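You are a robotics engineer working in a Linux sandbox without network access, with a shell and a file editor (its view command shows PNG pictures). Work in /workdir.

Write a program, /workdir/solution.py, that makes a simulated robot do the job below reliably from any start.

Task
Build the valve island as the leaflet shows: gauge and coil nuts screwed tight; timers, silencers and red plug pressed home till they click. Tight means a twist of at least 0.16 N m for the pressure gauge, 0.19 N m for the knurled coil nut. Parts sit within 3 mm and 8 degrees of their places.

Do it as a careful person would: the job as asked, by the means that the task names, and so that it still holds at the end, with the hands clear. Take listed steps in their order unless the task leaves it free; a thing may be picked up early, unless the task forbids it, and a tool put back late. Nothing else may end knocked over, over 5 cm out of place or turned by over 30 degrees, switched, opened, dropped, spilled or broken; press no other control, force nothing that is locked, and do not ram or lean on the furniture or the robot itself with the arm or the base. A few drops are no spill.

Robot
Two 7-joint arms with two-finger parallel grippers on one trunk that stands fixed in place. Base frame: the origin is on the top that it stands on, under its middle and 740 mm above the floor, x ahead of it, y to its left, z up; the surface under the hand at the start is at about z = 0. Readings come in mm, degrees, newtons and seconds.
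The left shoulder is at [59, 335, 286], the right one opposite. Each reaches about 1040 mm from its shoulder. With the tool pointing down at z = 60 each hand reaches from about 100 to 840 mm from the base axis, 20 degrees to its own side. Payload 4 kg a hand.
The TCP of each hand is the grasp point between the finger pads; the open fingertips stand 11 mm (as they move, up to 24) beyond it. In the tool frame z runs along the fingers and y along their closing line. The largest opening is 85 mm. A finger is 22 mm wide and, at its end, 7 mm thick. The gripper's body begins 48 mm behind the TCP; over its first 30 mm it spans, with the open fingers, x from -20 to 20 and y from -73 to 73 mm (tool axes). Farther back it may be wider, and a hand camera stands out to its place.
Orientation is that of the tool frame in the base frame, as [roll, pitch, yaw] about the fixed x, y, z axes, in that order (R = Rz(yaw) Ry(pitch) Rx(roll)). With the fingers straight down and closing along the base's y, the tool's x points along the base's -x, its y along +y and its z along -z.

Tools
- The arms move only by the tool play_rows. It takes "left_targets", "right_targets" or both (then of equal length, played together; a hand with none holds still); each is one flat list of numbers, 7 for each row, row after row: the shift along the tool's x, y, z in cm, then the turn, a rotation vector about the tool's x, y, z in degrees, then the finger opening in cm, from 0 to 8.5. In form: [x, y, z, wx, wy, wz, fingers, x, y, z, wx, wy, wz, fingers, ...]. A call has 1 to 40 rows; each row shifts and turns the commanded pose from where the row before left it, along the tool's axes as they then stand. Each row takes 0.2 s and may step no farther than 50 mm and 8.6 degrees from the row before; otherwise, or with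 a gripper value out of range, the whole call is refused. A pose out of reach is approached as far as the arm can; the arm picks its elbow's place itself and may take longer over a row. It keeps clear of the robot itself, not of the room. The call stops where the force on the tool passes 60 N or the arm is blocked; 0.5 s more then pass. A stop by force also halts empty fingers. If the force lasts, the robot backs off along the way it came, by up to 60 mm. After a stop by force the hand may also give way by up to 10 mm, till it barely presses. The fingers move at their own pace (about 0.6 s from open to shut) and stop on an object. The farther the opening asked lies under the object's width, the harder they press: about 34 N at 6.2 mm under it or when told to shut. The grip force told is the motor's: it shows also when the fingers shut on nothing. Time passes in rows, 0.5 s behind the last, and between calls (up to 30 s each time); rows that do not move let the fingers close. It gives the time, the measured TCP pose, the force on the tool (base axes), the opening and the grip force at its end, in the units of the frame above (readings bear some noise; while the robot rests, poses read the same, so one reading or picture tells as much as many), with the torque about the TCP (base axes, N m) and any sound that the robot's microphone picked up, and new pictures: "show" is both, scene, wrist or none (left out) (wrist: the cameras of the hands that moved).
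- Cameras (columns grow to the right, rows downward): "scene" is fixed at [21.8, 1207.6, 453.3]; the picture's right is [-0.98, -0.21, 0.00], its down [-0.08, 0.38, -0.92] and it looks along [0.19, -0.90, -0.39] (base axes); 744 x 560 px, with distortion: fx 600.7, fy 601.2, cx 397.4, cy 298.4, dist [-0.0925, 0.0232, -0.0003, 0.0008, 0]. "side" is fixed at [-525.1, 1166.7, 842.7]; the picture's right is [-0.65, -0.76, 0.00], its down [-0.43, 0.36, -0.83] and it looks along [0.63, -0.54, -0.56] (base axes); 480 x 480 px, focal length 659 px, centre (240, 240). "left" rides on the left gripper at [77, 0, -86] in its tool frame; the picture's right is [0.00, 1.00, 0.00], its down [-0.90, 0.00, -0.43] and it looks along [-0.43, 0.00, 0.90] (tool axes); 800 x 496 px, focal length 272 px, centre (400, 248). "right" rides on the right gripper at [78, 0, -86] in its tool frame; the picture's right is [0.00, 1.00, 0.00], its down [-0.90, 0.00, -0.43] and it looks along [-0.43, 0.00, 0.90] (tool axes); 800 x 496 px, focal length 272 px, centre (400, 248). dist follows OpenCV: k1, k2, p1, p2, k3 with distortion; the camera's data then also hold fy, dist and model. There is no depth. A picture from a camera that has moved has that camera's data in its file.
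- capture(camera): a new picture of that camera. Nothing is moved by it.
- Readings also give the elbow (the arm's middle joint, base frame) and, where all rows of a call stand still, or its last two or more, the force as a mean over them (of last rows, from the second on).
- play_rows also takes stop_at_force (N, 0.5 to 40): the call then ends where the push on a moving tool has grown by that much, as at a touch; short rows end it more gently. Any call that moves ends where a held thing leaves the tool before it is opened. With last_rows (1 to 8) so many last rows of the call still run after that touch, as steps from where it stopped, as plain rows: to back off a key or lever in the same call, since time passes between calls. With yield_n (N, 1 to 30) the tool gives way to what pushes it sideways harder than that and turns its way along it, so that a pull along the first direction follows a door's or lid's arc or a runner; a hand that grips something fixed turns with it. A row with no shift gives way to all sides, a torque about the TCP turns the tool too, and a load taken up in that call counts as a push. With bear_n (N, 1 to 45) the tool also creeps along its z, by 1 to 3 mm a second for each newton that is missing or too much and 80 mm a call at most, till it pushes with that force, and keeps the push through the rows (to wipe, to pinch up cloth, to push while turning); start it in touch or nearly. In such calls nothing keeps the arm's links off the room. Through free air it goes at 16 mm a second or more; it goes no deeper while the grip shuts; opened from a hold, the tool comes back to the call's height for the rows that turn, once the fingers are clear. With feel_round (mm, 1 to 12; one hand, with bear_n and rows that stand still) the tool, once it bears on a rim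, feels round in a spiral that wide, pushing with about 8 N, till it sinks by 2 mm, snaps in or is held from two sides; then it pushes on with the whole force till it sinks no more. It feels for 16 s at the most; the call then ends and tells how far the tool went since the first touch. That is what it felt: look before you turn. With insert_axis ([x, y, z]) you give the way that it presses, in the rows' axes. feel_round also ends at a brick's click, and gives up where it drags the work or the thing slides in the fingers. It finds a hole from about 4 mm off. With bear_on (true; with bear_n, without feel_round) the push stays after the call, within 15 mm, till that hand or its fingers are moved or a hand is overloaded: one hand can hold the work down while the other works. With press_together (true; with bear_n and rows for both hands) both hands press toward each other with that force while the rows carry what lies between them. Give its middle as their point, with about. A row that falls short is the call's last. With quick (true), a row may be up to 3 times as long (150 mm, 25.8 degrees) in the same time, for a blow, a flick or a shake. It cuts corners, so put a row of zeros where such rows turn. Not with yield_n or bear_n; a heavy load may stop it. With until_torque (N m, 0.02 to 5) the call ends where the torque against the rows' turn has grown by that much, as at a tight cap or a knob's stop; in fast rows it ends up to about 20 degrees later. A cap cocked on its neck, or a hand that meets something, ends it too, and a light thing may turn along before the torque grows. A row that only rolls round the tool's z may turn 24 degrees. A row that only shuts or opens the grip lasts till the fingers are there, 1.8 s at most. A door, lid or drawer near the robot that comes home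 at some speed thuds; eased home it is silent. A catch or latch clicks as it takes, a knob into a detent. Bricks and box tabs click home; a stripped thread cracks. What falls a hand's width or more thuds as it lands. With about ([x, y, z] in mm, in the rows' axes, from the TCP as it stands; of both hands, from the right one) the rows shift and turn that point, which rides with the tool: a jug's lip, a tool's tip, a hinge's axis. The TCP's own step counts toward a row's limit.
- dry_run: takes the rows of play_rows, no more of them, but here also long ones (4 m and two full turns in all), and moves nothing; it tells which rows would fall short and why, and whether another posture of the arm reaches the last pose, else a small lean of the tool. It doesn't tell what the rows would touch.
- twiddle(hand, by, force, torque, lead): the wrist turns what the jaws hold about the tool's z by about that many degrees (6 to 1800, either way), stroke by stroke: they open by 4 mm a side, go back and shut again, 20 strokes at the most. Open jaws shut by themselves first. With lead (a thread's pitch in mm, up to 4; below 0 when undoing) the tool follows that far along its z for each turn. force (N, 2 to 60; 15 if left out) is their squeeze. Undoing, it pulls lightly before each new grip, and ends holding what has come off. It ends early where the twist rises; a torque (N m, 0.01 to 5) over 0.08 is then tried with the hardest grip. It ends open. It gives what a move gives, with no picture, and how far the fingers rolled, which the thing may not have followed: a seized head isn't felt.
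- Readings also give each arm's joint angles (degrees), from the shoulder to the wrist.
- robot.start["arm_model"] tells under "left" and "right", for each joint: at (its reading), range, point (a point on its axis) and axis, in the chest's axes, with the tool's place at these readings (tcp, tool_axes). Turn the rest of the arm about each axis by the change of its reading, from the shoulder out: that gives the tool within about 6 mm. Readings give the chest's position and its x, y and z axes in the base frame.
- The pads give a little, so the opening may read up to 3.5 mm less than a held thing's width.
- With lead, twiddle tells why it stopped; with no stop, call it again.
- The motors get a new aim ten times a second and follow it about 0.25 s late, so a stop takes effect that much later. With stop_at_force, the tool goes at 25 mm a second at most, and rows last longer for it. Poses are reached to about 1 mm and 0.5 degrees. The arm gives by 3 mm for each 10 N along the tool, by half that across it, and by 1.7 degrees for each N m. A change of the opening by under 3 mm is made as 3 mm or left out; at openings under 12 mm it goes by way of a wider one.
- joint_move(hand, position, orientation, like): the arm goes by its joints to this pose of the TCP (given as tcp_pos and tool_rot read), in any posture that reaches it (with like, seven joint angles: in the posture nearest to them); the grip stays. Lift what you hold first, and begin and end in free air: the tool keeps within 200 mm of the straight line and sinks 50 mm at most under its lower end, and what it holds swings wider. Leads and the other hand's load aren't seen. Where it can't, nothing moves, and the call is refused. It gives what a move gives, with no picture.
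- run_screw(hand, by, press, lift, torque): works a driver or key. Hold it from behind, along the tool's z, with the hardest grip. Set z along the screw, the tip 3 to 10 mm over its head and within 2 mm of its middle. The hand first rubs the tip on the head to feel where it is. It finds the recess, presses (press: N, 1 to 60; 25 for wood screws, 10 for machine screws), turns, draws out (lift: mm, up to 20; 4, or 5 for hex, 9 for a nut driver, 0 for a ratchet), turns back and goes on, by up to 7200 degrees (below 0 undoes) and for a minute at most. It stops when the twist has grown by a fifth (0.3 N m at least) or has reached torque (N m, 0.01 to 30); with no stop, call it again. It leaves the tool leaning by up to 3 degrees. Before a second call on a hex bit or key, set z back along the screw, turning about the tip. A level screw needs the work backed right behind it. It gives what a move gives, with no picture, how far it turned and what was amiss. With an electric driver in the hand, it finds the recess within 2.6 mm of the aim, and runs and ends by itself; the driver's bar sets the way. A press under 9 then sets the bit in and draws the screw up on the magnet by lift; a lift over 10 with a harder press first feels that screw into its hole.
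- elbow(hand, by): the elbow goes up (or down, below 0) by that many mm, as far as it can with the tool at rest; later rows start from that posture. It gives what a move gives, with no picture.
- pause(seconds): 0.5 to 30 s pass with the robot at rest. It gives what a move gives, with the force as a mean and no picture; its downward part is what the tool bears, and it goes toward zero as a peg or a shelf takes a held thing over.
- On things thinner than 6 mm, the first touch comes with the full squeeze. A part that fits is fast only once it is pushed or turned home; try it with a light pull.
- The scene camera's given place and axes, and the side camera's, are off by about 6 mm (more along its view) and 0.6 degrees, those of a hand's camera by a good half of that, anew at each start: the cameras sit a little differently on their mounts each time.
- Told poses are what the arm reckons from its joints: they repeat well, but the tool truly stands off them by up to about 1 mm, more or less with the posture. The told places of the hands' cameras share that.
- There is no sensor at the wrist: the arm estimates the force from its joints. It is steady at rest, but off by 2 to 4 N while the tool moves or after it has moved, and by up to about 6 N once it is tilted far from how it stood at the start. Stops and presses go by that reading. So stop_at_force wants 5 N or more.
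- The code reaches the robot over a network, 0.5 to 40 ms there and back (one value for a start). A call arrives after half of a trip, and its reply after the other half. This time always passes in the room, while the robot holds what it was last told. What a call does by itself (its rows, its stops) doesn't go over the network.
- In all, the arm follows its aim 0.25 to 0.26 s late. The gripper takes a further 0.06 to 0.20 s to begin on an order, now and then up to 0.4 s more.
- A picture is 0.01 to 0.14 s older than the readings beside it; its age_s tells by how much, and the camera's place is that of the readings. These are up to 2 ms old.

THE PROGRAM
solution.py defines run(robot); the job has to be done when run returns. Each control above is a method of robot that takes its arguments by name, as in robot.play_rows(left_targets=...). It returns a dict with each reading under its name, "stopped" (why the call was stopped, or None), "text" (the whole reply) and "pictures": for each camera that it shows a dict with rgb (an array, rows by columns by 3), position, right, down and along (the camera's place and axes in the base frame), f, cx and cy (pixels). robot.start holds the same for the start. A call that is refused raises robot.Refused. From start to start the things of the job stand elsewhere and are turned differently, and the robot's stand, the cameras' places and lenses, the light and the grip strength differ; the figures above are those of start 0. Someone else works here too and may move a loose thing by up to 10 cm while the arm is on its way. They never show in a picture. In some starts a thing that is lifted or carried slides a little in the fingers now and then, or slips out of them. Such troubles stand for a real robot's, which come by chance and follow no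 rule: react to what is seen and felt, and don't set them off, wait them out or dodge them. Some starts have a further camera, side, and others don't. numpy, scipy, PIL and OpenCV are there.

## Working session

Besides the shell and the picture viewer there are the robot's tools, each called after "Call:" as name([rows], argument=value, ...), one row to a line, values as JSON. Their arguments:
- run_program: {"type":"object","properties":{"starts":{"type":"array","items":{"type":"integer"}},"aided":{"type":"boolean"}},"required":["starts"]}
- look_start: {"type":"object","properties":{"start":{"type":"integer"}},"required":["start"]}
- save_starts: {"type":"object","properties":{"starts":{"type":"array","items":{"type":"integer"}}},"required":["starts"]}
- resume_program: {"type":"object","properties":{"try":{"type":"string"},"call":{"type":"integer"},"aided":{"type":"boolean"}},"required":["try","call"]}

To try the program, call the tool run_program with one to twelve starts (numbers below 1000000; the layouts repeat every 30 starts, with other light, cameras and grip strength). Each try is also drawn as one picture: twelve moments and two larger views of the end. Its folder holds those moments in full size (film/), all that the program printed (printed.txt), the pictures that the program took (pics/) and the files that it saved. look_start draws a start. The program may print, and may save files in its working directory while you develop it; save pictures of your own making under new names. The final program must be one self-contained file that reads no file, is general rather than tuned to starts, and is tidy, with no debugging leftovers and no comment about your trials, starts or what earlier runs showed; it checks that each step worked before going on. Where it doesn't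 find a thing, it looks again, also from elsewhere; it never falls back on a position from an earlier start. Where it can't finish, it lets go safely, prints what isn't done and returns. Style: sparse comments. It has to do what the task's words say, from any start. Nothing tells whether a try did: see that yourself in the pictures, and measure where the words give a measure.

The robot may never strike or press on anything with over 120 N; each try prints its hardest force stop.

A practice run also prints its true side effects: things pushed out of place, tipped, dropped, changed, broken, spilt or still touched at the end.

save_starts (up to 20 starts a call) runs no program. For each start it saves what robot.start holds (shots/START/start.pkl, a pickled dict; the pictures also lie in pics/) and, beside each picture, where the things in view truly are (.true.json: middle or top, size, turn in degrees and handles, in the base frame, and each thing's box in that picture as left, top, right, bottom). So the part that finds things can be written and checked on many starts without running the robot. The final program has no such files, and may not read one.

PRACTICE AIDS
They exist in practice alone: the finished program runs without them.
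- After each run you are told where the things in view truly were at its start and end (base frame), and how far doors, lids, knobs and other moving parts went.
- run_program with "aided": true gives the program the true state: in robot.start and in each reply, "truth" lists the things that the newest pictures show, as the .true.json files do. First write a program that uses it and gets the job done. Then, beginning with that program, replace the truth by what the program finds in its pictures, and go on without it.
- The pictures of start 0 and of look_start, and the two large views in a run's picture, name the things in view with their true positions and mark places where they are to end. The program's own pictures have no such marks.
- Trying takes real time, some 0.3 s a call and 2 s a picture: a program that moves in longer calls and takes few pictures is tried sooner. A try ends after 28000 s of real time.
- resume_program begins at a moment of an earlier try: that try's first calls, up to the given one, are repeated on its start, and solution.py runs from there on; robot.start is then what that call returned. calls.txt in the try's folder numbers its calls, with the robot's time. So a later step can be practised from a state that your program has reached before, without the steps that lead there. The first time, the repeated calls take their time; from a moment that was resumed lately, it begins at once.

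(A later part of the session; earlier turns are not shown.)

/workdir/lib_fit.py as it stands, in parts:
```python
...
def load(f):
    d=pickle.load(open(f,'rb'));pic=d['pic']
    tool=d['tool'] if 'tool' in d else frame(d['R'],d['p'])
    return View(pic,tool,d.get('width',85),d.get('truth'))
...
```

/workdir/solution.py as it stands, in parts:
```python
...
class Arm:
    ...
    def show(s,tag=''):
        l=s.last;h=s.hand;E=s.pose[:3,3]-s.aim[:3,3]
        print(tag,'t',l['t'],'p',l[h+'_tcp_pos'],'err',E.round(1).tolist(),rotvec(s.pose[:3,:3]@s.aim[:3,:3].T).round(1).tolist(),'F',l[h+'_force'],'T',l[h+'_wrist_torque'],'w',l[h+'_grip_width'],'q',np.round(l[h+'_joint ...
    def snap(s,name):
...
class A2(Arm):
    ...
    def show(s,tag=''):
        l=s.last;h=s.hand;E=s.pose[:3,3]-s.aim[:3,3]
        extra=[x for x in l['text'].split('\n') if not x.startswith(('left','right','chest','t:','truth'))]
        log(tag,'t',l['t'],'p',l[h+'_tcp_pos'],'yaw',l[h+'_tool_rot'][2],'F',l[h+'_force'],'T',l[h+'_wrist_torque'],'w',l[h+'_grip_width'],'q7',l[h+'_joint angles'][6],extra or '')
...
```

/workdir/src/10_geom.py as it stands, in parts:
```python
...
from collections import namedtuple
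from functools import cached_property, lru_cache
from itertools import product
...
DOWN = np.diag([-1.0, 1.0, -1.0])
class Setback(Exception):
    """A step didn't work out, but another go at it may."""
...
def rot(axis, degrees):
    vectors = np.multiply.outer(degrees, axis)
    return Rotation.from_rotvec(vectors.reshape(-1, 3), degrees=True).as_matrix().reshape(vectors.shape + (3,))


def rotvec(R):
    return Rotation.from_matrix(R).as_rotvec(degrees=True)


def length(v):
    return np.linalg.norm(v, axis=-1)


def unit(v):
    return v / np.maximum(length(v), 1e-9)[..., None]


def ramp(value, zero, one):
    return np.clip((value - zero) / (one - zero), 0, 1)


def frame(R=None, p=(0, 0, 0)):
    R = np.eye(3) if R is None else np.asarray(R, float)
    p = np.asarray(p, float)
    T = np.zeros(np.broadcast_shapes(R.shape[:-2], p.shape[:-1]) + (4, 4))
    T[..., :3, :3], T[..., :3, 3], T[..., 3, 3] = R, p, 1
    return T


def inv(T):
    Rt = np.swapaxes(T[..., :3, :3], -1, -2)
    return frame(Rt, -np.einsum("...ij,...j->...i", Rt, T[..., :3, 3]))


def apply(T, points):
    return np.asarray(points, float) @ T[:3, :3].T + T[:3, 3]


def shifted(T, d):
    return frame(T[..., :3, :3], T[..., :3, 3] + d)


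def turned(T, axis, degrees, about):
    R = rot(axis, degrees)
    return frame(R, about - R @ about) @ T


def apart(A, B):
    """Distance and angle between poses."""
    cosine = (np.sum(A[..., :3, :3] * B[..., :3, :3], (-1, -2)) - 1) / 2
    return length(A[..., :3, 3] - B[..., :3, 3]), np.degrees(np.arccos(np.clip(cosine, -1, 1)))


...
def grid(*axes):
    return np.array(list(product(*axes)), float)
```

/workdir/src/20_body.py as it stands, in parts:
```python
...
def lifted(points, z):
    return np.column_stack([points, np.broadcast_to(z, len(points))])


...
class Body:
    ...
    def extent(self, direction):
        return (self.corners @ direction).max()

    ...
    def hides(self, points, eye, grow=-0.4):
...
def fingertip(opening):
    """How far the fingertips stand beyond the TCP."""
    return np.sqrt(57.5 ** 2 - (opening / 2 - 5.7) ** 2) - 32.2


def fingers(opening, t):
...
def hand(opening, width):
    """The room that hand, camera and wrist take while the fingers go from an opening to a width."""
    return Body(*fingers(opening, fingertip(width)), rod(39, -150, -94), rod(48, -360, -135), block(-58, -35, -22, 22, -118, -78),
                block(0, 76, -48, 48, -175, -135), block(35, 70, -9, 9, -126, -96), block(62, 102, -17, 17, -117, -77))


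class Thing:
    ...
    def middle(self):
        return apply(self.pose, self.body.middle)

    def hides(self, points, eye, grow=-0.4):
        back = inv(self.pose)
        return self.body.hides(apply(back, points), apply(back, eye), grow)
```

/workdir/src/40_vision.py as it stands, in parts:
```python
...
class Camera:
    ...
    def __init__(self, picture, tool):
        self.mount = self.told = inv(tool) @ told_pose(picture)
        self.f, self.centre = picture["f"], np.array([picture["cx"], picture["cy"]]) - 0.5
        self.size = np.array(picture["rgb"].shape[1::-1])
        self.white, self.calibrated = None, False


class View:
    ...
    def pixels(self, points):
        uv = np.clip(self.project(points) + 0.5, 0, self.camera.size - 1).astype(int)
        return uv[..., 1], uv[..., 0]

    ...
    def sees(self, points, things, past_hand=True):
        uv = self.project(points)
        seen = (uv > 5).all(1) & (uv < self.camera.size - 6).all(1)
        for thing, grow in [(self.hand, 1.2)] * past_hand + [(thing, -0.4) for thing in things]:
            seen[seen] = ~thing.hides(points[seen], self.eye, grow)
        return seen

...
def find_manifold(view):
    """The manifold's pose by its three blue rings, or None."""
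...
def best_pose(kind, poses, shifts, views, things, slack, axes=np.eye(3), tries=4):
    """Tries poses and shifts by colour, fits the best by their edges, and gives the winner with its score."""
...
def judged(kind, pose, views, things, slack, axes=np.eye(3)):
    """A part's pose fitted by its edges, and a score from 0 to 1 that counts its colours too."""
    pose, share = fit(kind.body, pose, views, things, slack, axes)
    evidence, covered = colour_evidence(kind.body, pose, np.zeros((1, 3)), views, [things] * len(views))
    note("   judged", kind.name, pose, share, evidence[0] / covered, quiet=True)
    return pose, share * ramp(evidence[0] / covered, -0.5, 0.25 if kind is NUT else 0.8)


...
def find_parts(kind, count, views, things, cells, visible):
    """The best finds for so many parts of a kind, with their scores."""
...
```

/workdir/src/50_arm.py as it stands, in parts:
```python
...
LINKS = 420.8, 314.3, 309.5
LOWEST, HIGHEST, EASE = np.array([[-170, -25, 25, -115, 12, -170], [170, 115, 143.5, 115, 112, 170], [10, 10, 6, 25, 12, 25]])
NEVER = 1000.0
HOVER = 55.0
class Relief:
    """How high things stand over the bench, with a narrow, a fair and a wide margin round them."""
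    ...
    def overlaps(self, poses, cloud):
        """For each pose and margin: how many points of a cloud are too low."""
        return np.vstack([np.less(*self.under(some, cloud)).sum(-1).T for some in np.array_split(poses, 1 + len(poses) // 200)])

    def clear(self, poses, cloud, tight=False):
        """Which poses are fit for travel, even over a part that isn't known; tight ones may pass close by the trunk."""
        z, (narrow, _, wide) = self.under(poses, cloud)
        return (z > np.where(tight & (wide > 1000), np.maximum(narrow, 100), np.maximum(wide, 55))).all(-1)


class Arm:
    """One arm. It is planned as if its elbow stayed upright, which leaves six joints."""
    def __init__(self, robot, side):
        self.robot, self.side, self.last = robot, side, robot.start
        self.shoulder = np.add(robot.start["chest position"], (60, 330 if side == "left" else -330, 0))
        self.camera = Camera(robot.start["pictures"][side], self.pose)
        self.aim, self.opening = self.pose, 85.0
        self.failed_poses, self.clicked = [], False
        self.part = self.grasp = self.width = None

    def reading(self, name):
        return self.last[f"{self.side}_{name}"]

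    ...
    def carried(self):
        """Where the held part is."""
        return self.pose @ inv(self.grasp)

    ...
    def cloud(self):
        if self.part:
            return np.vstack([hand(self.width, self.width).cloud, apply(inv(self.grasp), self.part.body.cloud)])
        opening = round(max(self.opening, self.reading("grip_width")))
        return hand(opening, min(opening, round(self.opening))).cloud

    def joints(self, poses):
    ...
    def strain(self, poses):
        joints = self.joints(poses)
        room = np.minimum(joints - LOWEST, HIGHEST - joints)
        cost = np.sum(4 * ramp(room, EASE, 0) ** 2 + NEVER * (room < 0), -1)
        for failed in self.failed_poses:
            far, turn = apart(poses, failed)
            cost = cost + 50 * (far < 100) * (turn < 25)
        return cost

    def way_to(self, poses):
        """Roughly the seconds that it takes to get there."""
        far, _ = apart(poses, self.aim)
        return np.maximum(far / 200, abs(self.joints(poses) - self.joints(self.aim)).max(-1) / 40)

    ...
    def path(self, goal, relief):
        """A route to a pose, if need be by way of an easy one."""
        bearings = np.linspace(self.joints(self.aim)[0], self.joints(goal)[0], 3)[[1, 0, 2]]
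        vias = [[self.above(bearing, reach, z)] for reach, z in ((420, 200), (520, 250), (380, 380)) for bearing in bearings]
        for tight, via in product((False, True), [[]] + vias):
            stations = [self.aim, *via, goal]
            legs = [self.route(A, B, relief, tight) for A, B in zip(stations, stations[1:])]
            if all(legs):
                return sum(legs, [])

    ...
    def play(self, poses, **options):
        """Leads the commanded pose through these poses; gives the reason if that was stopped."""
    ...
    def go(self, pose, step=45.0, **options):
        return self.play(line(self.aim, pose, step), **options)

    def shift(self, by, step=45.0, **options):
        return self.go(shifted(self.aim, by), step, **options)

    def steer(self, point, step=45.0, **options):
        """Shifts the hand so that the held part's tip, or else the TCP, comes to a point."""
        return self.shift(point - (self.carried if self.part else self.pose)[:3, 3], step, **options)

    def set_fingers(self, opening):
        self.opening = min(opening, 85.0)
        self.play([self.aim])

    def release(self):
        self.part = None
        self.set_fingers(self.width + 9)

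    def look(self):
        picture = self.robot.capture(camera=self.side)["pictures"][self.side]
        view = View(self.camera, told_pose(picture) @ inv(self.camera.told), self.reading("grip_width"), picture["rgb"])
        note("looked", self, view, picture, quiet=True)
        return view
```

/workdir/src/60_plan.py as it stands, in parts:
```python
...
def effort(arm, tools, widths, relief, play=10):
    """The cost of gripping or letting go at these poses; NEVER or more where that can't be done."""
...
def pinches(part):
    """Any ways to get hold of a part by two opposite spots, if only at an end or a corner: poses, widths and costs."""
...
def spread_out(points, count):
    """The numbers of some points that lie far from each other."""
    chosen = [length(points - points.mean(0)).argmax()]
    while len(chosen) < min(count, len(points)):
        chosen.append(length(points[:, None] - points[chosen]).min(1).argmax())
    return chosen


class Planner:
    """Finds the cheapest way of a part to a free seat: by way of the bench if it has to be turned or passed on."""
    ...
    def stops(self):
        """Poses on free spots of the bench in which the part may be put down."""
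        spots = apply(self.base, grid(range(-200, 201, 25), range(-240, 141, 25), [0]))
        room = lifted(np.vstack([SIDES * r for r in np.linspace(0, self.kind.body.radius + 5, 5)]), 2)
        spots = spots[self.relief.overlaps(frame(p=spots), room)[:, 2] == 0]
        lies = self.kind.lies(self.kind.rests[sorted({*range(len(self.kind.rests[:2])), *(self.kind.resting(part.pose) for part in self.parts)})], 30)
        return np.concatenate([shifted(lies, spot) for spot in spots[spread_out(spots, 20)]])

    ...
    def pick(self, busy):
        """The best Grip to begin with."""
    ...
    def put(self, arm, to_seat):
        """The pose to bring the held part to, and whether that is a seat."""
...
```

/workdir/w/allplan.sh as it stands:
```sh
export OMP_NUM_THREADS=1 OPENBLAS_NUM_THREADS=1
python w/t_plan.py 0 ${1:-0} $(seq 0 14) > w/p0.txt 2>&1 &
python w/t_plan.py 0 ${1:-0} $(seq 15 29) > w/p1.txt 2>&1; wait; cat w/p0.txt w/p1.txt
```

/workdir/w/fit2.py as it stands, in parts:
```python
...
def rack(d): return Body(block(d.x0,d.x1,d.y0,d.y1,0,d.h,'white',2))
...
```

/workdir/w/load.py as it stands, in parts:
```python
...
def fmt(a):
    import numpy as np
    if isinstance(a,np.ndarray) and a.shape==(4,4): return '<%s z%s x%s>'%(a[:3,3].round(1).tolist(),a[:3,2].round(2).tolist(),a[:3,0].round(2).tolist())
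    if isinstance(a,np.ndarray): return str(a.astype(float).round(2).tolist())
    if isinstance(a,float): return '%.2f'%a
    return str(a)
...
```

```bash
cd /workdir && python - <<'EOF'
p='/workdir/src/50_arm.py';s=open(p).read()
s=s.replace('''        opening = round(max(self.opening, self.reading("grip_width")))
        return hand(opening, min(opening, round(self.opening))).cloud
''','''        return hand(self.opening, self.opening).cloud
''')
s=s.replace("[[-170, -25,","[[-140, -25,").replace("((420, 200), (520, 250), (380, 380))","((420, 200), (520, 250), (380, 380), (230, 300))")
open(p,'w').write(s)
EOF
bash w/allplan.sh 0 | grep -E '!|FAIL|Err|<' | cut -c1-200
```

```text
1 16  r^1/0 l5/8| l0/6 l2/9 r0/8| r0/10 r0/10 r0/10| r0/5 r0/5 r0/14| r13/13 r*0/0 r5/9| FAIL 7s
    left <[257.0, 576.0, 152.4] z[-0.18, -0.18, -0.97] x[0.68, 0.68, -0.26]> [ 50.  24. 110.   1.  61.   4.] [1 1 1 1 1 1 1] [110. 109. 107. 104. 100.  93.  84.] False
    left <[-3.3, 231.4, 84.6] z[0.35, 0.36, -0.87] x[-0.6, -0.62, -0.5]> [-129.   28.  139.    4.   44.    2.] [1 1 1 1 1 1 1] [139. 138. 136. 134. 130. 125. 117.] False
    left <[-3.3, 231.4, 29.6] z[0.35, 0.36, -0.87] x[-0.6, -0.62, -0.5]> [-129.   39.  140.    5.   31.    0.] [0 0 0 1 1 1 1] [140. 140. 139. 138. 135. 131. 124.] True
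    left <[252.0, 471.0, 121.9] z[-0.0, -0.5, -0.87] x[-0.0, 0.87, -0.5]> [ 57.  27. 122. -19.  58. -19.] [0 1 1 1 1 1 1] [122. 121. 119. 117. 114. 108. 100.] True
12 16  l*5/7 l7/8| l0/6 l0/9 l*2/2 l0/11| l1/10 l2/12! l5/12| l0/5 l5/8 l4/14| l*17/0 l6/8 l^7/4 l3/14| l*4/0 l2/22 11s
    right <[41.0, 125.0, 27.7] z[0.71, 0.0, -0.71] x[-0.71, 0.0, -0.71]> [118.  57.  92. -44.  64. -30.] [0 0 0 1 1 1 1] [92. 93. 93. 92. 92. 89. 86.] True
    right <[146.7, 239.5, 83.1] z[0.68, 0.18, -0.71] x[0.68, 0.18, 0.71]> [104.  52.  89. -59.  56. 131.] [0 0 1 1 1 1 1] [89. 89. 89. 88. 86. 83. 77.] True
13 16  r0/2| r0/6 r0/6 l3/14| l0/10 l4/13 l14/10| l0/8 l1/14 l5/22| r^15/0 r2/14 FAIL| r^5/0 r5/25! 5s
    right <[166.5, 438.7, 56.5] z[0.0, 0.45, -0.89] x[-0.0, 0.89, 0.45]> [ 80.  61.  60.   8.  33. -15.] [0 0 0 1 1 1 1] [60. 59. 58. 57. 54. 49. 41.] True
    right <[51.5, 177.4, 79.3] z[-0.0, 0.21, -0.98] x[-0.0, 0.98, 0.21]> [ 91.  36. 105.  -1.  27.   2.] [0 0 1 1 1 1 1] [105. 104. 103. 101.  98.  93.  86.] True
17 16  r^4/0! r9/5| r0/6 r0/6 r10/9| r0/10 r3/10 r11/10| r1/5 r^2/0 r0/5 r^1/0 r0/7| r*0/0 r2/14 l^5/0 l5/12| l*3/0 r2/29 19s
    left <[249.8, 159.0, 119.0] z[-0.26, 0.0, -0.97] x[0.97, -0.0, -0.26]> [-32.  20. 126. -11.  47. -24.] [1 1 1 1 1 1 1] [126. 125. 123. 120. 116. 110. 101.] False
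    left <[110.0, 231.4, 105.5] z[0.5, 0.45, -0.74] x[-0.55, -0.5, -0.67]> [-114.   31.  141.   21.   49.    4.] [1 1 1 1 1 1 1] [141. 140. 139. 137. 134. 129. 121.] False
    left <[110.0, 231.4, 50.5] z[0.5, 0.45, -0.74] x[-0.55, -0.5, -0.67]> [-114.   43.  142.   27.   37.   -3.] [0 0 0 1 1 1 1] [142. 142. 142. 140. 138. 134. 128.] True
    left <[280.3, 47.3, 110.8] z[0.58, 0.33, -0.74] x[-0.64, -0.37, -0.67]> [-84.  37. 117.  47.  57.  29.] [1 1 1 1 1 1 1] [117. 117. 116. 114. 112. 107. 101.] True
28 16  r^0/0 l11/4| l0/9 l^0/0 l0/9 l^10/4! l0/14| l0/10 l1/10 l3/12| l0/8 l4/14 l14/15| r25/9 r^14/1 l5/12| l^0/0 r5/25 17s
```

```bash
cd /workdir && python - <<'EOF'
p='/workdir/src/50_arm.py';s=open(p).read()
s=s.replace("[[-140, -25, 25, -115, 12, -170], [170, 115,","[[-105, -25, 25, -115, 12, -170], [170, 115,")
s=s.replace('''        self.shoulder = np.add(robot.start["chest position"], (60, 330 if side == "left" else -330, 0))
''','''        self.outward = 1 if side == "left" else -1
        self.shoulder = robot.start["chest position"] + 60 * X + 330 * self.outward * Y
''')
s=s.replace('''        joints = self.joints(poses)
        room''','''        joints = self.joints(poses) * [self.outward, 1, 1, 1, 1, 1]
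        room''')
open(p,'w').write(s)
p='/workdir/src/60_plan.py';s=open(p).read()
s=s.replace("spots = spots[self.relief.overlaps(frame(p=spots), room)[:, 2] == 0]","spots = spots[(self.relief.overlaps(frame(p=spots), room)[:, 2] == 0) & (spots[:, 0] > 140)]")
open(p,'w').write(s)
EOF
bash w/allplan.sh 0 | grep -E '!|FAIL|Err|<' | cut -c1-200
cat > src/70_job.py <<'EOF'


# ---------------------------------------------------------------- what is known of the bench

class Station:
    """The manifold, what stands round it, the parts that have been found, and the pictures that are still true."""

    def __init__(self):
        self.base, self.fitted, self.loose, self.views = None, [], [], []
        self.last_seen = None

    @property
    def things(self):
        placed = (MANIFOLD, RACK, SURROUNDINGS) if self.base is not None else ()
        return [Thing(TRUNK, frame())] + [Thing(body, self.base) for body in placed] + self.fitted + self.loose

    def hiders(self, but=None):
        return [thing for thing in self.things if thing.body is not SURROUNDINGS and thing is not but]

    def free_seats(self, kind):
        seats = self.base @ kind.seats
        return np.array([seat for seat in seats if all(part.kind is not kind or apart(part.pose, seat)[0] > 10 for part in self.fitted)])

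    def missing(self, kind):
        return len(kind.seats) - sum(part.kind is kind for part in self.fitted + self.loose)

    def cells(self, step):
        """A grid of points on the bench, the manifold and the rack."""
        xs, ys = (np.arange(*limits, step) for limits in BENCH)
        points = lifted(grid(xs, ys), 0)
        for body in (MANIFOLD, RACK):
            points[body.distance(points + 10 * Z) < 0, 2] = body.bulk[0, 6]
        return apply(self.base, points).reshape(len(xs), len(ys), 3)

    def bench_colour(self, views):
        points = self.cells(20).reshape(-1, 3)
        return np.median(np.vstack([view.image[view.pixels(points[view.sees(points + Z, self.hiders())])] for view in views]), 0)

    def detect(self):
        """Adds those missing parts that the pictures show."""
        cells = self.cells(3)
        points = cells.reshape(-1, 3) + 10 * Z
        visible = np.array([view.sees(points, self.hiders()) for view in self.views])
        for kind in filter(self.missing, ORDER):
            for part, _ in find_parts(kind, self.missing(kind), self.views, self.hiders(), cells, visible.reshape(-1, *cells.shape[:2])):
                if all(thing.body.distance(apply(inv(thing.pose), part.middle[None]))[0] > 2 for thing in self.hiders()):
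                    note("found", kind.name, part.middle, part.pose, _)
                    self.loose.append(part)
                    near = length(points - part.middle) < 150
                    visible[:, near] &= ~np.array([part.hides(points[near], view.eye, 2) for view in self.views])

    def base_in(self, view, held=()):
        """The manifold's pose as one picture has it, which takes up the arm's own small errors."""
        things = [thing for thing in self.hiders() if thing.body is not MANIFOLD] + list(held)
        base, share = fit(MANIFOLD, self.base, [view], things, (0.6, 0.6, 0.3, 0.02, 0.02, 0.1))
        note("local base", base[:3, 3] - self.base[:3, 3], share)
        return base if share > 0.3 else self.base


# ---------------------------------------------------------------- the job

PECKS = np.vstack([[0, 0, 0], lifted(1.4 * SIDES[[0, 12, 6, 18]], 0), lifted(2.6 * SIDES[[0, 12, 4, 16, 8, 20]], 0)])


class Job:
    def __init__(self, robot):
        self.robot, self.station = robot, Station()
        self.arms = [Arm(robot, side) for side in ("left", "right")]
        self.arm = None

    def travel(self, goal):
        self.arm.travel(goal, Relief(self.station.things))

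    def park(self, arm):
        goal = arm.above(80 if arm.side == "left" else -30, 340, 400)
        if apart(arm.aim, goal)[0] > 20:
            arm.travel(goal, Relief(self.station.things))

    def use(self, arm):
        if arm is not self.arm:
            self.park(next(other for other in self.arms if other is not arm))
            self.arm = arm
        if self.station.base is not None and not arm.camera.calibrated:
            self.calibrate()

    # ------------------------------------------------------------ looking

    def find_station(self):
        station = self.station
        bases = [find_manifold(View(arm.camera, arm.pose, 85, self.robot.start["pictures"][arm.side]["rgb"])) for arm in self.arms]
        station.base = next((base for base in bases if base is not None), None)
        for number, bearing, reach in ((0, 15, 280), (0, 50, 360), (0, -15, 360), (1, 62, 620), (0, 75, 440), (1, 30, 420)):
            if station.base is None:
                self.use(self.arms[number])
                self.travel(self.arm.above(bearing, reach, 380))
                station.base = find_manifold(self.arm.look())
        if station.base is None:
            raise Setback("the manifold is nowhere to be seen")
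        self.use(min(self.arms, key=lambda arm: abs(length((arm.shoulder - station.base[:3, 3])[:2]) - 450)))

    def viewpoints(self, targets, distances):
        """Poses from which the hand's camera looks at some points."""
        arm, poses = self.arm, []
        for target, distance, turn, tilt in product(targets, distances, range(0, 360, 30), (-15, 0, 20)):
            R = rot(Z, turn) @ rot(Y, tilt) @ DOWN
            poses.append(frame(R, target - R @ (distance * unit(Z - 0.2 * X) + arm.camera.mount[:3, 3])))
        poses = np.array(poses)
        poses = poses[arm.strain(poses) < 3]
        return poses[Relief(self.station.things).clear(shifted(poses, -20 * Z), arm.cloud)]

    def look_from(self, poses):
        views, poses = [], list(poses)
        while poses:
            with suppress(Setback):
                self.travel(poses.pop(self.arm.way_to(np.array(poses)).argmin()))
                views.append(self.arm.look())
        return views

    def calibrate(self):
        """Looks at the manifold from all round, to learn where it is and how the camera sits."""
        station, camera = self.station, self.arm.camera
        first = not any(arm.camera.calibrated for arm in self.arms)
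        poses = self.viewpoints([apply(station.base, TOP * Z)], (210, 290))
        views = self.look_from(poses[spread_out(np.hstack([(poses @ camera.mount)[:, :3, 3], 100 * poses[:, :3, 0]]), 6 if first else 4)])
        if len(views) < 3:
            raise Setback(f"the {self.arm.side} hand can't get to look at the manifold")
        camera.white = station.bench_colour(views)
        things = [thing for thing in station.hiders() if thing.body is not MANIFOLD]
        base = calibrate(camera, views, station.base, things, (10, 10, 0.6, 0.05, 0.05, 2) if first else (1, 1, 0.5, 0.02, 0.02, 0.1))
        share = fit(MANIFOLD, base, views, things, np.full(6, 0.01), reaches=(2,))[1]
        note("calibrated", base, np.degrees(base[1, 0]), (inv(camera.told) @ camera.mount)[:3, 3], rotvec((inv(camera.told) @ camera.mount)[:3, :3]), share, camera.white)
        if share < 0.35:
            camera.mount = camera.told
            raise Setback("the pictures of the manifold don't agree")
        camera.calibrated = True
        station.base = base if first else station.base
        station.views += views

    def survey(self, count):
        """Looks where the bench has been seen least, and most of all where a part went missing."""
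        station, arm = self.station, self.arm
        points, things = station.cells(25).reshape(-1, 3) + 8 * Z, station.hiders()

        def sharpness(view):
            return view.sees(points, things) * ramp(length(points - view.eye), 550, 180)

        need = np.exp(-2.0 * sum(map(sharpness, station.views), np.zeros(len(points))))
        targets = apply(station.base, grid((-200, -20, 160), (-200, 0, 190), [0]))
        if station.last_seen is not None:
            need *= 1 + 30 * ramp(length((points - station.last_seen)[:, :2]), 190, 90)
            targets = [*targets, station.last_seen * [1, 1, 0]]
        poses = self.viewpoints(targets, (230, 310))
        gains = np.array([sharpness(View(arm.camera, pose, arm.opening)) for pose in poses])
        chosen = []
        for _ in range(count):
            chosen.append((gains @ need / (1 + 0.02 * arm.way_to(poses))).argmax())
            need *= np.exp(-2.0 * gains[chosen[-1]])
        station.views = station.views[-8:] + self.look_from(poses[chosen])

    def search(self):
        """Looks for the missing parts until all are found or enough has been tried."""
        station = self.station
        for attempt in range(4):
            if any(map(station.missing, ORDER)):
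                self.survey(2 if station.last_seen is not None and attempt == 0 else 3)
                station.detect()
        station.last_seen = None

    def forget(self, part, why):
        self.station.loose.remove(part)
        self.station.last_seen = part.middle
        raise Setback(f"the {part.kind.name} {why}")

    def confirm(self, part):
        """Measures a loose part again from close by."""
        view, kind = self.arm.look(), part.kind
        poses = np.array([turned(part.pose, Z, angle, part.middle) for angle in (0, 90, 180, 270)])
        shifts = grid(*[np.arange(-8, 9, 2)] * 2, [0])
        others = self.station.hiders(but=part)
        pose, score = max(judged(kind, part.pose, [view], others, (2, 2, 0.3, 0.5, 0.5, 4)),
                          best_pose(kind, poses, shifts, [view], others, (3, 3, 0.3, 0.5, 0.5, 8)), key=lambda f: f[1])
        note("confirm", kind.name, apply(pose, kind.body.middle) - part.middle, apart(pose, part.pose)[1], score)
        if score < FAIR:
            self.station.views = [view]
            self.forget(part, "isn't where it was seen")
        part.pose = pose

    def measure_grasp(self, view):
        """Corrects where the held part sits between the fingers."""
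        arm = self.arm
        kind, axes, expected = arm.part.kind, view.tool[:3, :3], view.tool @ inv(arm.grasp)
        steady = judged(kind, expected, [view], [], (0.5, 0.2, 0.5, 0.3, 1, 0.3), axes)
        poses = turned(expected, axes[:, 1], np.arange(-40, 41, 10), apply(view.tool, 15 * Z))
        shifts = grid(np.arange(-10, 11, 2), [0], np.arange(-10, 11, 2)) @ axes.T
        slid = best_pose(kind, poses, shifts, [view], [], (4, 0.2, 4, 0.3, 8, 0.3), axes)
        pose, score = slid if slid[1] > 1.15 * steady[1] + 0.03 else steady
        note("in hand", *[x for p, s in (steady, slid) for x in ((p - expected)[:3, 3] @ axes, rotvec(p[:3, :3] @ expected[:3, :3].T) @ axes, s)])
        if score > 0.2:
            arm.grasp = inv(pose) @ view.tool

    def height_over(self, kind, seat):
        """How far a part stands above its seat, or None if it isn't there."""
        view, station = self.arm.look(), self.station
        seat = station.base_in(view, [Thing(kind.body, seat)]) @ inv(station.base) @ seat
        fits = [judged(kind, shifted(seat, z * Z), [view], station.hiders(), (0.3, 0.3, 3, 0.5, 0.5, 1))
                for z in np.arange(0, min(kind.entry, 14) + 1, 2.5)]
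        pose, score = max(fits, key=lambda f: f[1])
        note("height", kind.name, (pose - seat)[:3, 3], apart(pose, seat)[1], score)
        return pose[2, 3] - seat[2, 3] if score > 0.2 else None

    # ------------------------------------------------------------ handling

    def planner(self, parts):
        station = self.station
        return Planner(parts, station.free_seats(parts[0].kind), station.base, self.arms, station.things)

    def fetch(self, kind):
        """Picks up a part of a kind; tells whether it is held in a way that suits its seat."""
        station = self.station
        for _ in range(3):
            parts = [part for part in station.loose if part.kind is kind]
            if not parts:
                raise Setback(f"no {kind.name} is to be seen")
            grip = self.planner(parts).pick(self.arm)
            self.use(grip.arm)
            arm, part, grasp = grip.arm, grip.part, inv(grip.part.pose) @ grip.tool
            arm.opening = min(grip.width + grip.play, 85)
            self.travel(shifted(grip.tool, HOVER * Z))
            self.confirm(part)
            tool = part.pose @ grasp
            relief = Relief([thing for thing in station.things if thing is not part])
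            if max(np.divide(apart(tool, grip.tool), (12, 12))) < 1 and effort(arm, tool[None], grip.width, relief, grip.play)[0] < NEVER:
                break
        else:
            self.forget(part, "doesn't look the same twice")
        arm.go(shifted(tool, 42 * Z))
        for height in (14, 5, 0):
            if arm.steer(tool[:3, 3] + height * Z, 5, stop_at_force=9):
                break
        station.views = []
        if arm.pose[2, 3] > tool[2, 3] + 2.5:
            self.forget(part, "can't be reached: the fingers met something")
        arm.set_fingers(0)
        if not -4.5 < arm.reading("grip_width") - grip.width < 3:
            arm.set_fingers(grip.width + grip.play)
            self.forget(part, "isn't between the fingers")
        station.loose.remove(part)
        arm.part, arm.width = part, grip.width
        arm.grasp = grasp @ frame(p=(inv(tool) @ arm.pose)[:3, 3] * [1, 0, 1])
        return grip.fitting

    def carry(self, to_seat):
        """Brings the held part over a seat or a free spot; gives the pose it is to get there, and whether that is a seat."""
        arm, station = self.arm, self.station
        for _ in range(3):
            goal, seated = self.planner([arm.part]).put(arm, to_seat)
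            tool = shifted(goal @ arm.grasp, (arm.part.kind.entry + 12 if seated else 45) * Z)
            self.travel(tool)
            view, before = arm.look(), arm.grasp
            self.measure_grasp(view)
            if max(np.divide(apart(before, arm.grasp), (5, 6))) < 1:
                break
        if seated:
            goal = station.base_in(view, [Thing(arm.part.body, arm.carried)]) @ inv(station.base) @ goal
        arm.go(frame((goal @ arm.grasp)[:3, :3], arm.aim[:3, 3]))
        return goal, seated

    def put_down(self, goal):
        arm, part = self.arm, self.arm.part
        for height, step in ((25, 45), (6, 5), (-1.5, 1.5)):
            if arm.steer(goal[:3, 3] + height * Z, step, stop_at_force=6 if height < 0 else 9):
                break
        part.pose = shifted(arm.carried, (goal - arm.carried)[2, 3] * Z)
        blocked = arm.carried[2, 3] > goal[2, 3] + 8
        if blocked:
            raise Setback(f"something is in the way of the {part.kind.name}")
        arm.release()
        self.station.loose.append(part)
        arm.shift(HOVER * Z)

    def enter(self, seat):
        """Sets the held part's tip into what takes it, feeling round if it lands on the rim."""
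        arm, kind = self.arm, self.arm.part.kind
        for peck in PECKS:
            mouth = seat[:3, 3] + peck @ rot(Z, np.degrees(np.arctan2(arm.aim[1, 0], arm.aim[0, 0]))).T + kind.entry * Z
            for height in (6, 2.5):
                arm.steer(mouth + height * Z, 3, stop_at_force=8)
            arm.steer(mouth - (kind.lead + 3) * Z, 1.2 if kind.lead < 10 else 2.5, stop_at_force=6)
            sunk = mouth[2] - arm.carried[2, 3]
            note("enter", peck, (arm.carried[:3, 3] - mouth), "sunk", sunk)
            if sunk > kind.lead:
                return
            arm.steer(mouth + 9 * Z)
        raise Setback(f"the {kind.name} doesn't find its way in")

    def push(self, depth, force):
        """Pushes straight down by a depth or up to a force, and eases off."""
        arm = self.arm
        arm.shift(-(depth + 0.3 * force) * Z, 1.2, stop_at_force=force)
        arm.shift(0.3 * np.clip(arm.reading("force")[2] - 4, 0, force) * Z)

    def press_home(self, kind, seat, height):
        """Presses on a part's top with the shut fingers."""
        arm, top = self.arm, seat[:3, 3] + kind.body.extent(Z) * Z
        turns = np.array([rot(Z, turn) @ rot(Y, tilt) @ DOWN for turn, tilt in product(range(0, 360, 15), (0, -10, 10, -20, 20))])
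        tips = fingertip(0) * Z - 9 * np.sign(turns[:, 2:, 0].round(2)) * X
        tools = frame(turns, top - np.einsum("nij,nj->ni", turns, tips))
        cost = effort(arm, shifted(tools, 2 * Z), 0, Relief(self.station.things), 0) + 0.4 * arm.way_to(tools)
        if cost.min() >= NEVER:
            raise Setback(f"there is no room to press the {kind.name}")
        tool, arm.opening = tools[cost.argmin()], 0
        self.travel(shifted(tool, (height + 25) * Z))
        for above in (10, 4):
            arm.steer(tool[:3, 3] + (height + above) * Z, 4, stop_at_force=9)
        self.push(height + 5, 36)
        arm.shift(HOVER * Z)

    def strokes(self, tools, width, centre):
        """The best of some poses to begin a clockwise stroke from, and how far it may go."""
        turns = np.arange(0, 301, 15)
        poses = turned(tools[:, None], Z, -turns, centre)
        cost = effort(self.arm, poses, width, Relief(self.station.things))
        room = np.cumprod(cost < min(cost.min() + 14, NEVER), 1)
        best = (room.sum(1) - (cost * room).sum(1) / np.maximum(room.sum(1), 1) / 2).argmax()
        return tools[best], turns[max(room[best].sum() - 1, 0)]

    def twist(self, degrees, step, pitch, centre):
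        """Turns what the fingers hold clockwise; gives how far, and whether the torque ended it."""
        arm, start = self.arm, self.arm.aim
        angles = np.linspace(0, degrees, int(np.ceil(degrees / step)) + 1)[1:]
        poses = shifted(turned(start, Z, -angles, centre), np.outer(-angles / 360 * pitch, Z))
        stopped = arm.play(poses, until_torque=0.35, quick=bool(step > 8.5))
        return angles[apart(poses, arm.pose)[1].argmin()], bool(stopped)

    def screw_home(self, kind, seat, height):
        """Screws a part down stroke by stroke, until it stops the hand twice running."""
        arm, (pitch, whole), centre = self.arm, kind.thread, seat[:3, 3]
        width, axial = kind.widths[0], kind.grasps[kind.grasps[:, 2, 2] < -0.85]
        start, room = self.strokes((shifted(seat, Z) @ kind.twins[:, None] @ axial).reshape(-1, 4, 4), width, centre)
        left, stops = min(whole, height / pitch * 360), 0
        if room < 45:
            raise Setback(f"there is no room to turn the {kind.name}")
        arm.opening = width + 10
        if arm.aim[2, 3] > start[2, 3] + 30 or apart(arm.aim, turned(start, Z, -np.arange(0, room + 1, 5), centre))[1].min() > 4:
            self.station.fitted.append(Thing(kind.body, shifted(seat, height * Z)))
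            try:
                self.travel(shifted(start, 35 * Z))
            finally:
                self.station.fitted.pop()
            arm.go(start, 5, stop_at_force=12)
        while stops < 2 and left > -720:
            back = turned(start, Z, -np.arange(0, room + 1, 5), centre)
            arm.play(back[:apart(back, arm.aim)[1].argmin() + 1][::4][::-1], quick=True)
            arm.steer(start[:3, 3])
            arm.set_fingers(0)
            if abs(arm.reading("grip_width") - width) > 4:
                arm.set_fingers(width + 10)
                return False
            step = 24 if left > room + 400 else 7.5
            turned_by, stopped = self.twist(room, step, pitch, centre)
            left, stops = left - turned_by, (stops * (turned_by < 45) + 1) * stopped
            note("stroke", turned_by, stopped, left, arm.reading("wrist_torque"), arm.reading("joint angles"))
            arm.set_fingers(width + 10)
        return True

    def mount(self, seat):
        arm, station, part = self.arm, self.station, self.arm.part
        kind = part.kind
        self.enter(seat)
        arm.clicked = False
        if kind.clicks:
            self.push(arm.carried[2, 3] - seat[2, 3] - kind.short, 28)
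        if kind.thread:
            room = self.strokes(arm.aim[None], arm.width, seat[:3, 3])[1]
            if room:
                self.twist(room, 8, kind.thread[0], seat[:3, 3])
        height, done = arm.carried[2, 3] - seat[2, 3], not kind.thread
        note("let go at", height, arm.clicked)
        arm.release()
        station.last_seen = seat[:3, 3]
        for _ in range(3):
            if kind.thread:
                done = self.screw_home(kind, seat, height)
            if arm.aim[2, 3] < (seat @ arm.grasp)[2, 3] + 30:
                arm.shift(HOVER * Z)
            height = self.height_over(kind, seat)
            if height is None:
                break
            if done and height < 2 and (arm.clicked or not kind.clicks):
                part.pose, station.last_seen = seat, None
                station.fitted.append(part)
                return
            if not kind.thread:
                self.press_home(kind, seat, height)
        raise Setback(f"the {kind.name} isn't home")

    def recover(self):
        """After a setback: puts down what is held and gets the hand clear."""
        arm = self.arm
        if arm.part:
            self.put_down(self.carry(False)[0])
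        elif arm.aim[2, 3] < 130:
            arm.shift(HOVER * Z)

    def build(self):
        self.find_station()
        self.search()
        for kind in ORDER:
            for attempt in range(8 + 3 * len(kind.seats)):
                note("checkpoint", self)
                if not len(self.station.free_seats(kind)):
                    break
                try:
                    goal, seated = self.carry(self.fetch(kind))
                    self.mount(goal) if seated else self.put_down(goal)
                except Setback as setback:
                    print(f"Trying again: {setback}.")
                    with suppress(Setback):
                        self.recover()
                    self.search()
            else:
                return


def run(robot):
    job = Job(robot)
    note("begin", job)
    job.build()
    job.park(job.arm)
EOF
sed -i 's/^from functools/from contextlib import suppress\nfrom functools/' src/10_geom.py
cat > w/devtail.py <<'EOF'


# ---- development aids
import pickle, time, os, traceback
LOG = open('log.txt', 'w'); CALLS = [0]; NVIEW = [0]; STATE = {}
def fmt(a):
    if isinstance(a, np.ndarray) and a.shape == (4, 4): return '<%s z%s x%s>' % (a[:3, 3].round(1).tolist(), a[:3, 2].round(2).tolist(), a[:3, 0].round(2).tolist())
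    if isinstance(a, np.ndarray): return str(a.astype(float).round(2).tolist()).replace(' ', '')
    if isinstance(a, float): return '%.2f' % a
    return str(a)
def log(*a): print(*map(fmt, a), file=LOG, flush=True)
def dump(job):
    s = job.station
    return dict(base=s.base, cams=[(a.camera.told, a.camera.mount, a.camera.white, a.camera.calibrated) for a in job.arms], arm=job.arm and job.arms.index(job.arm),
                parts=[[(ORDER0.index(p.kind), p.pose) for p in l if p.kind] for l in (s.fitted, s.loose)], aims=[(a.aim, a.opening) for a in job.arms])
ORDER0 = ORDER
def note(tag, *a, quiet=False):
    if tag == 'played':
        arm, some, opt = a; l = arm.last
        extra = [x[:110] for x in l['text'].split('\n') if not x.startswith(('left', 'right', 'chest', 't:', 'truth'))]
        log('   . %d t%.0f %s n%d' % (CALLS[0], l['t'], arm.side[0], len(some)), arm.pose[:3, 3].round(1), 'e', (arm.pose - some[-1])[:3, 3].round(1), '%.1f' % apart(arm.pose, some[-1])[1], 'F', np.array(arm.reading('force')), 'Tz', arm.reading('wrist_torque')[2], 'w', arm.reading('grip_width'), 'q', str(np.round(arm.reading('joint angles')).astype(int).tolist()).replace(' ', ''), *extra)
    elif tag == 'looked':
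        arm, view, pic = a; NVIEW[0] += 1
        ok, png = cv2.imencode('.png', pic['rgb'])
        pickle.dump(dict(pic={k: v for k, v in pic.items() if k != 'rgb'}, png=png, tool=view.tool, width=view.opening, side=arm.side, state=dump(STATE['job']), truth=STATE.get('truth'),
                         held=arm.part and (ORDER0.index(arm.part.kind), arm.grasp)), open('view%03d.pkl' % NVIEW[0], 'wb'))
        log('view', NVIEW[0], view.tool)
        if arm.part and STATE.get('truth'):
            m = apply(arm.carried, arm.part.body.middle); o = min(STATE['truth'], key=lambda o: length(m - o['centre']))
            log('   truth in hand', np.array(o['centre']) - m, o['yaw'], o['tilt'])
    elif tag == 'checkpoint':
        pickle.dump(dump(a[0]), open('state%d.pkl' % CALLS[0], 'wb')); log('== checkpoint', CALLS[0], 'fitted', len(a[0].station.fitted), 'cpu', round(time.process_time() - STATE['cpu']))
    elif tag == 'begin':
        job = STATE['job'] = a[0]
        if RESUME:
            d = pickle.load(open('/workdir/runs/%s/state%d.pkl' % RESUME, 'rb')); s = job.station; s.base = d['base']; CALLS[0] = RESUME[1]
            for arm, c, m in zip(job.arms, d['cams'], d['aims']): arm.camera.told, arm.camera.mount, arm.camera.white, arm.camera.calibrated = c; arm.aim, arm.opening = m
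            s.fitted, s.loose = ([Thing(ORDER0[k].body, p, ORDER0[k]) for k, p in l] for l in d['parts'])
            job.arm = job.arms[d['arm']]; job.find_station = lambda: None
    else: log(('   ' if quiet else '') + tag, *a)
class Counted:
    def __init__(s, robot):
        s.robot = robot; s.start = robot.start; s.Refused = robot.Refused
        if RESUME: s.start = dict(robot.start, pictures=pickle.load(open('/workdir/shots/0/start.pkl', 'rb'))['pictures'])
    def __getattr__(s, name):
        def call(**k):
            r = getattr(s.robot, name)(**k); CALLS[0] += 1
            if name == 'capture': STATE['truth'] = r.get('truth')
            return r
        return call
_print = print
def print(*a, **k):
    _print(*a, **k)
    if 'file' not in k: _print('!!', *a, file=LOG, flush=True)
_run = run
RESUME = None
def run(robot):
    STATE['cpu'] = time.process_time()
    try: _run(Counted(robot))
    except Exception: log(traceback.format_exc()); raise
EOF
cat > build.py <<'EOF'
import sys,glob,re
src=''.join(open(f).read() for f in sorted(glob.glob('/workdir/src/*.py')))
if sys.argv[1]=='final':
    src=''.join(l for l in src.splitlines(True) if not l.lstrip().startswith('note('))
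else:
    src+=open('/workdir/w/devtail.py').read()
    for extra in sys.argv[2:]: src+='\n'+(open(extra).read() if extra.endswith('.py') else extra)+'\n'
compile(src,'solution.py','exec');open('/workdir/solution.py','w').write(src);print(len(src.splitlines()),'lines')
EOF
python build.py dev; cat runs/011_start2/calls.txt | head -5 | cut -c1-200
```

```text
1 16  r^1/0 l5/8| l0/6 l2/9 r0/8| r0/10 r0/10 r0/10| r0/5 r0/5 r0/14| r13/14 r*0/0 r5/8| FAIL 6s
13 16  r0/2| r0/6 r0/6 l3/14| l0/10 l4/13 l14/10| l0/8 l1/14 l5/22| r^15/0 r2/15 FAIL| r^5/0 r5/28 5s
1470 lines
1 1.9 s play_rows
2 3.0 s play_rows
3 4.2 s play_rows
4 6.2 s play_rows
5 7.3 s play_rows
```

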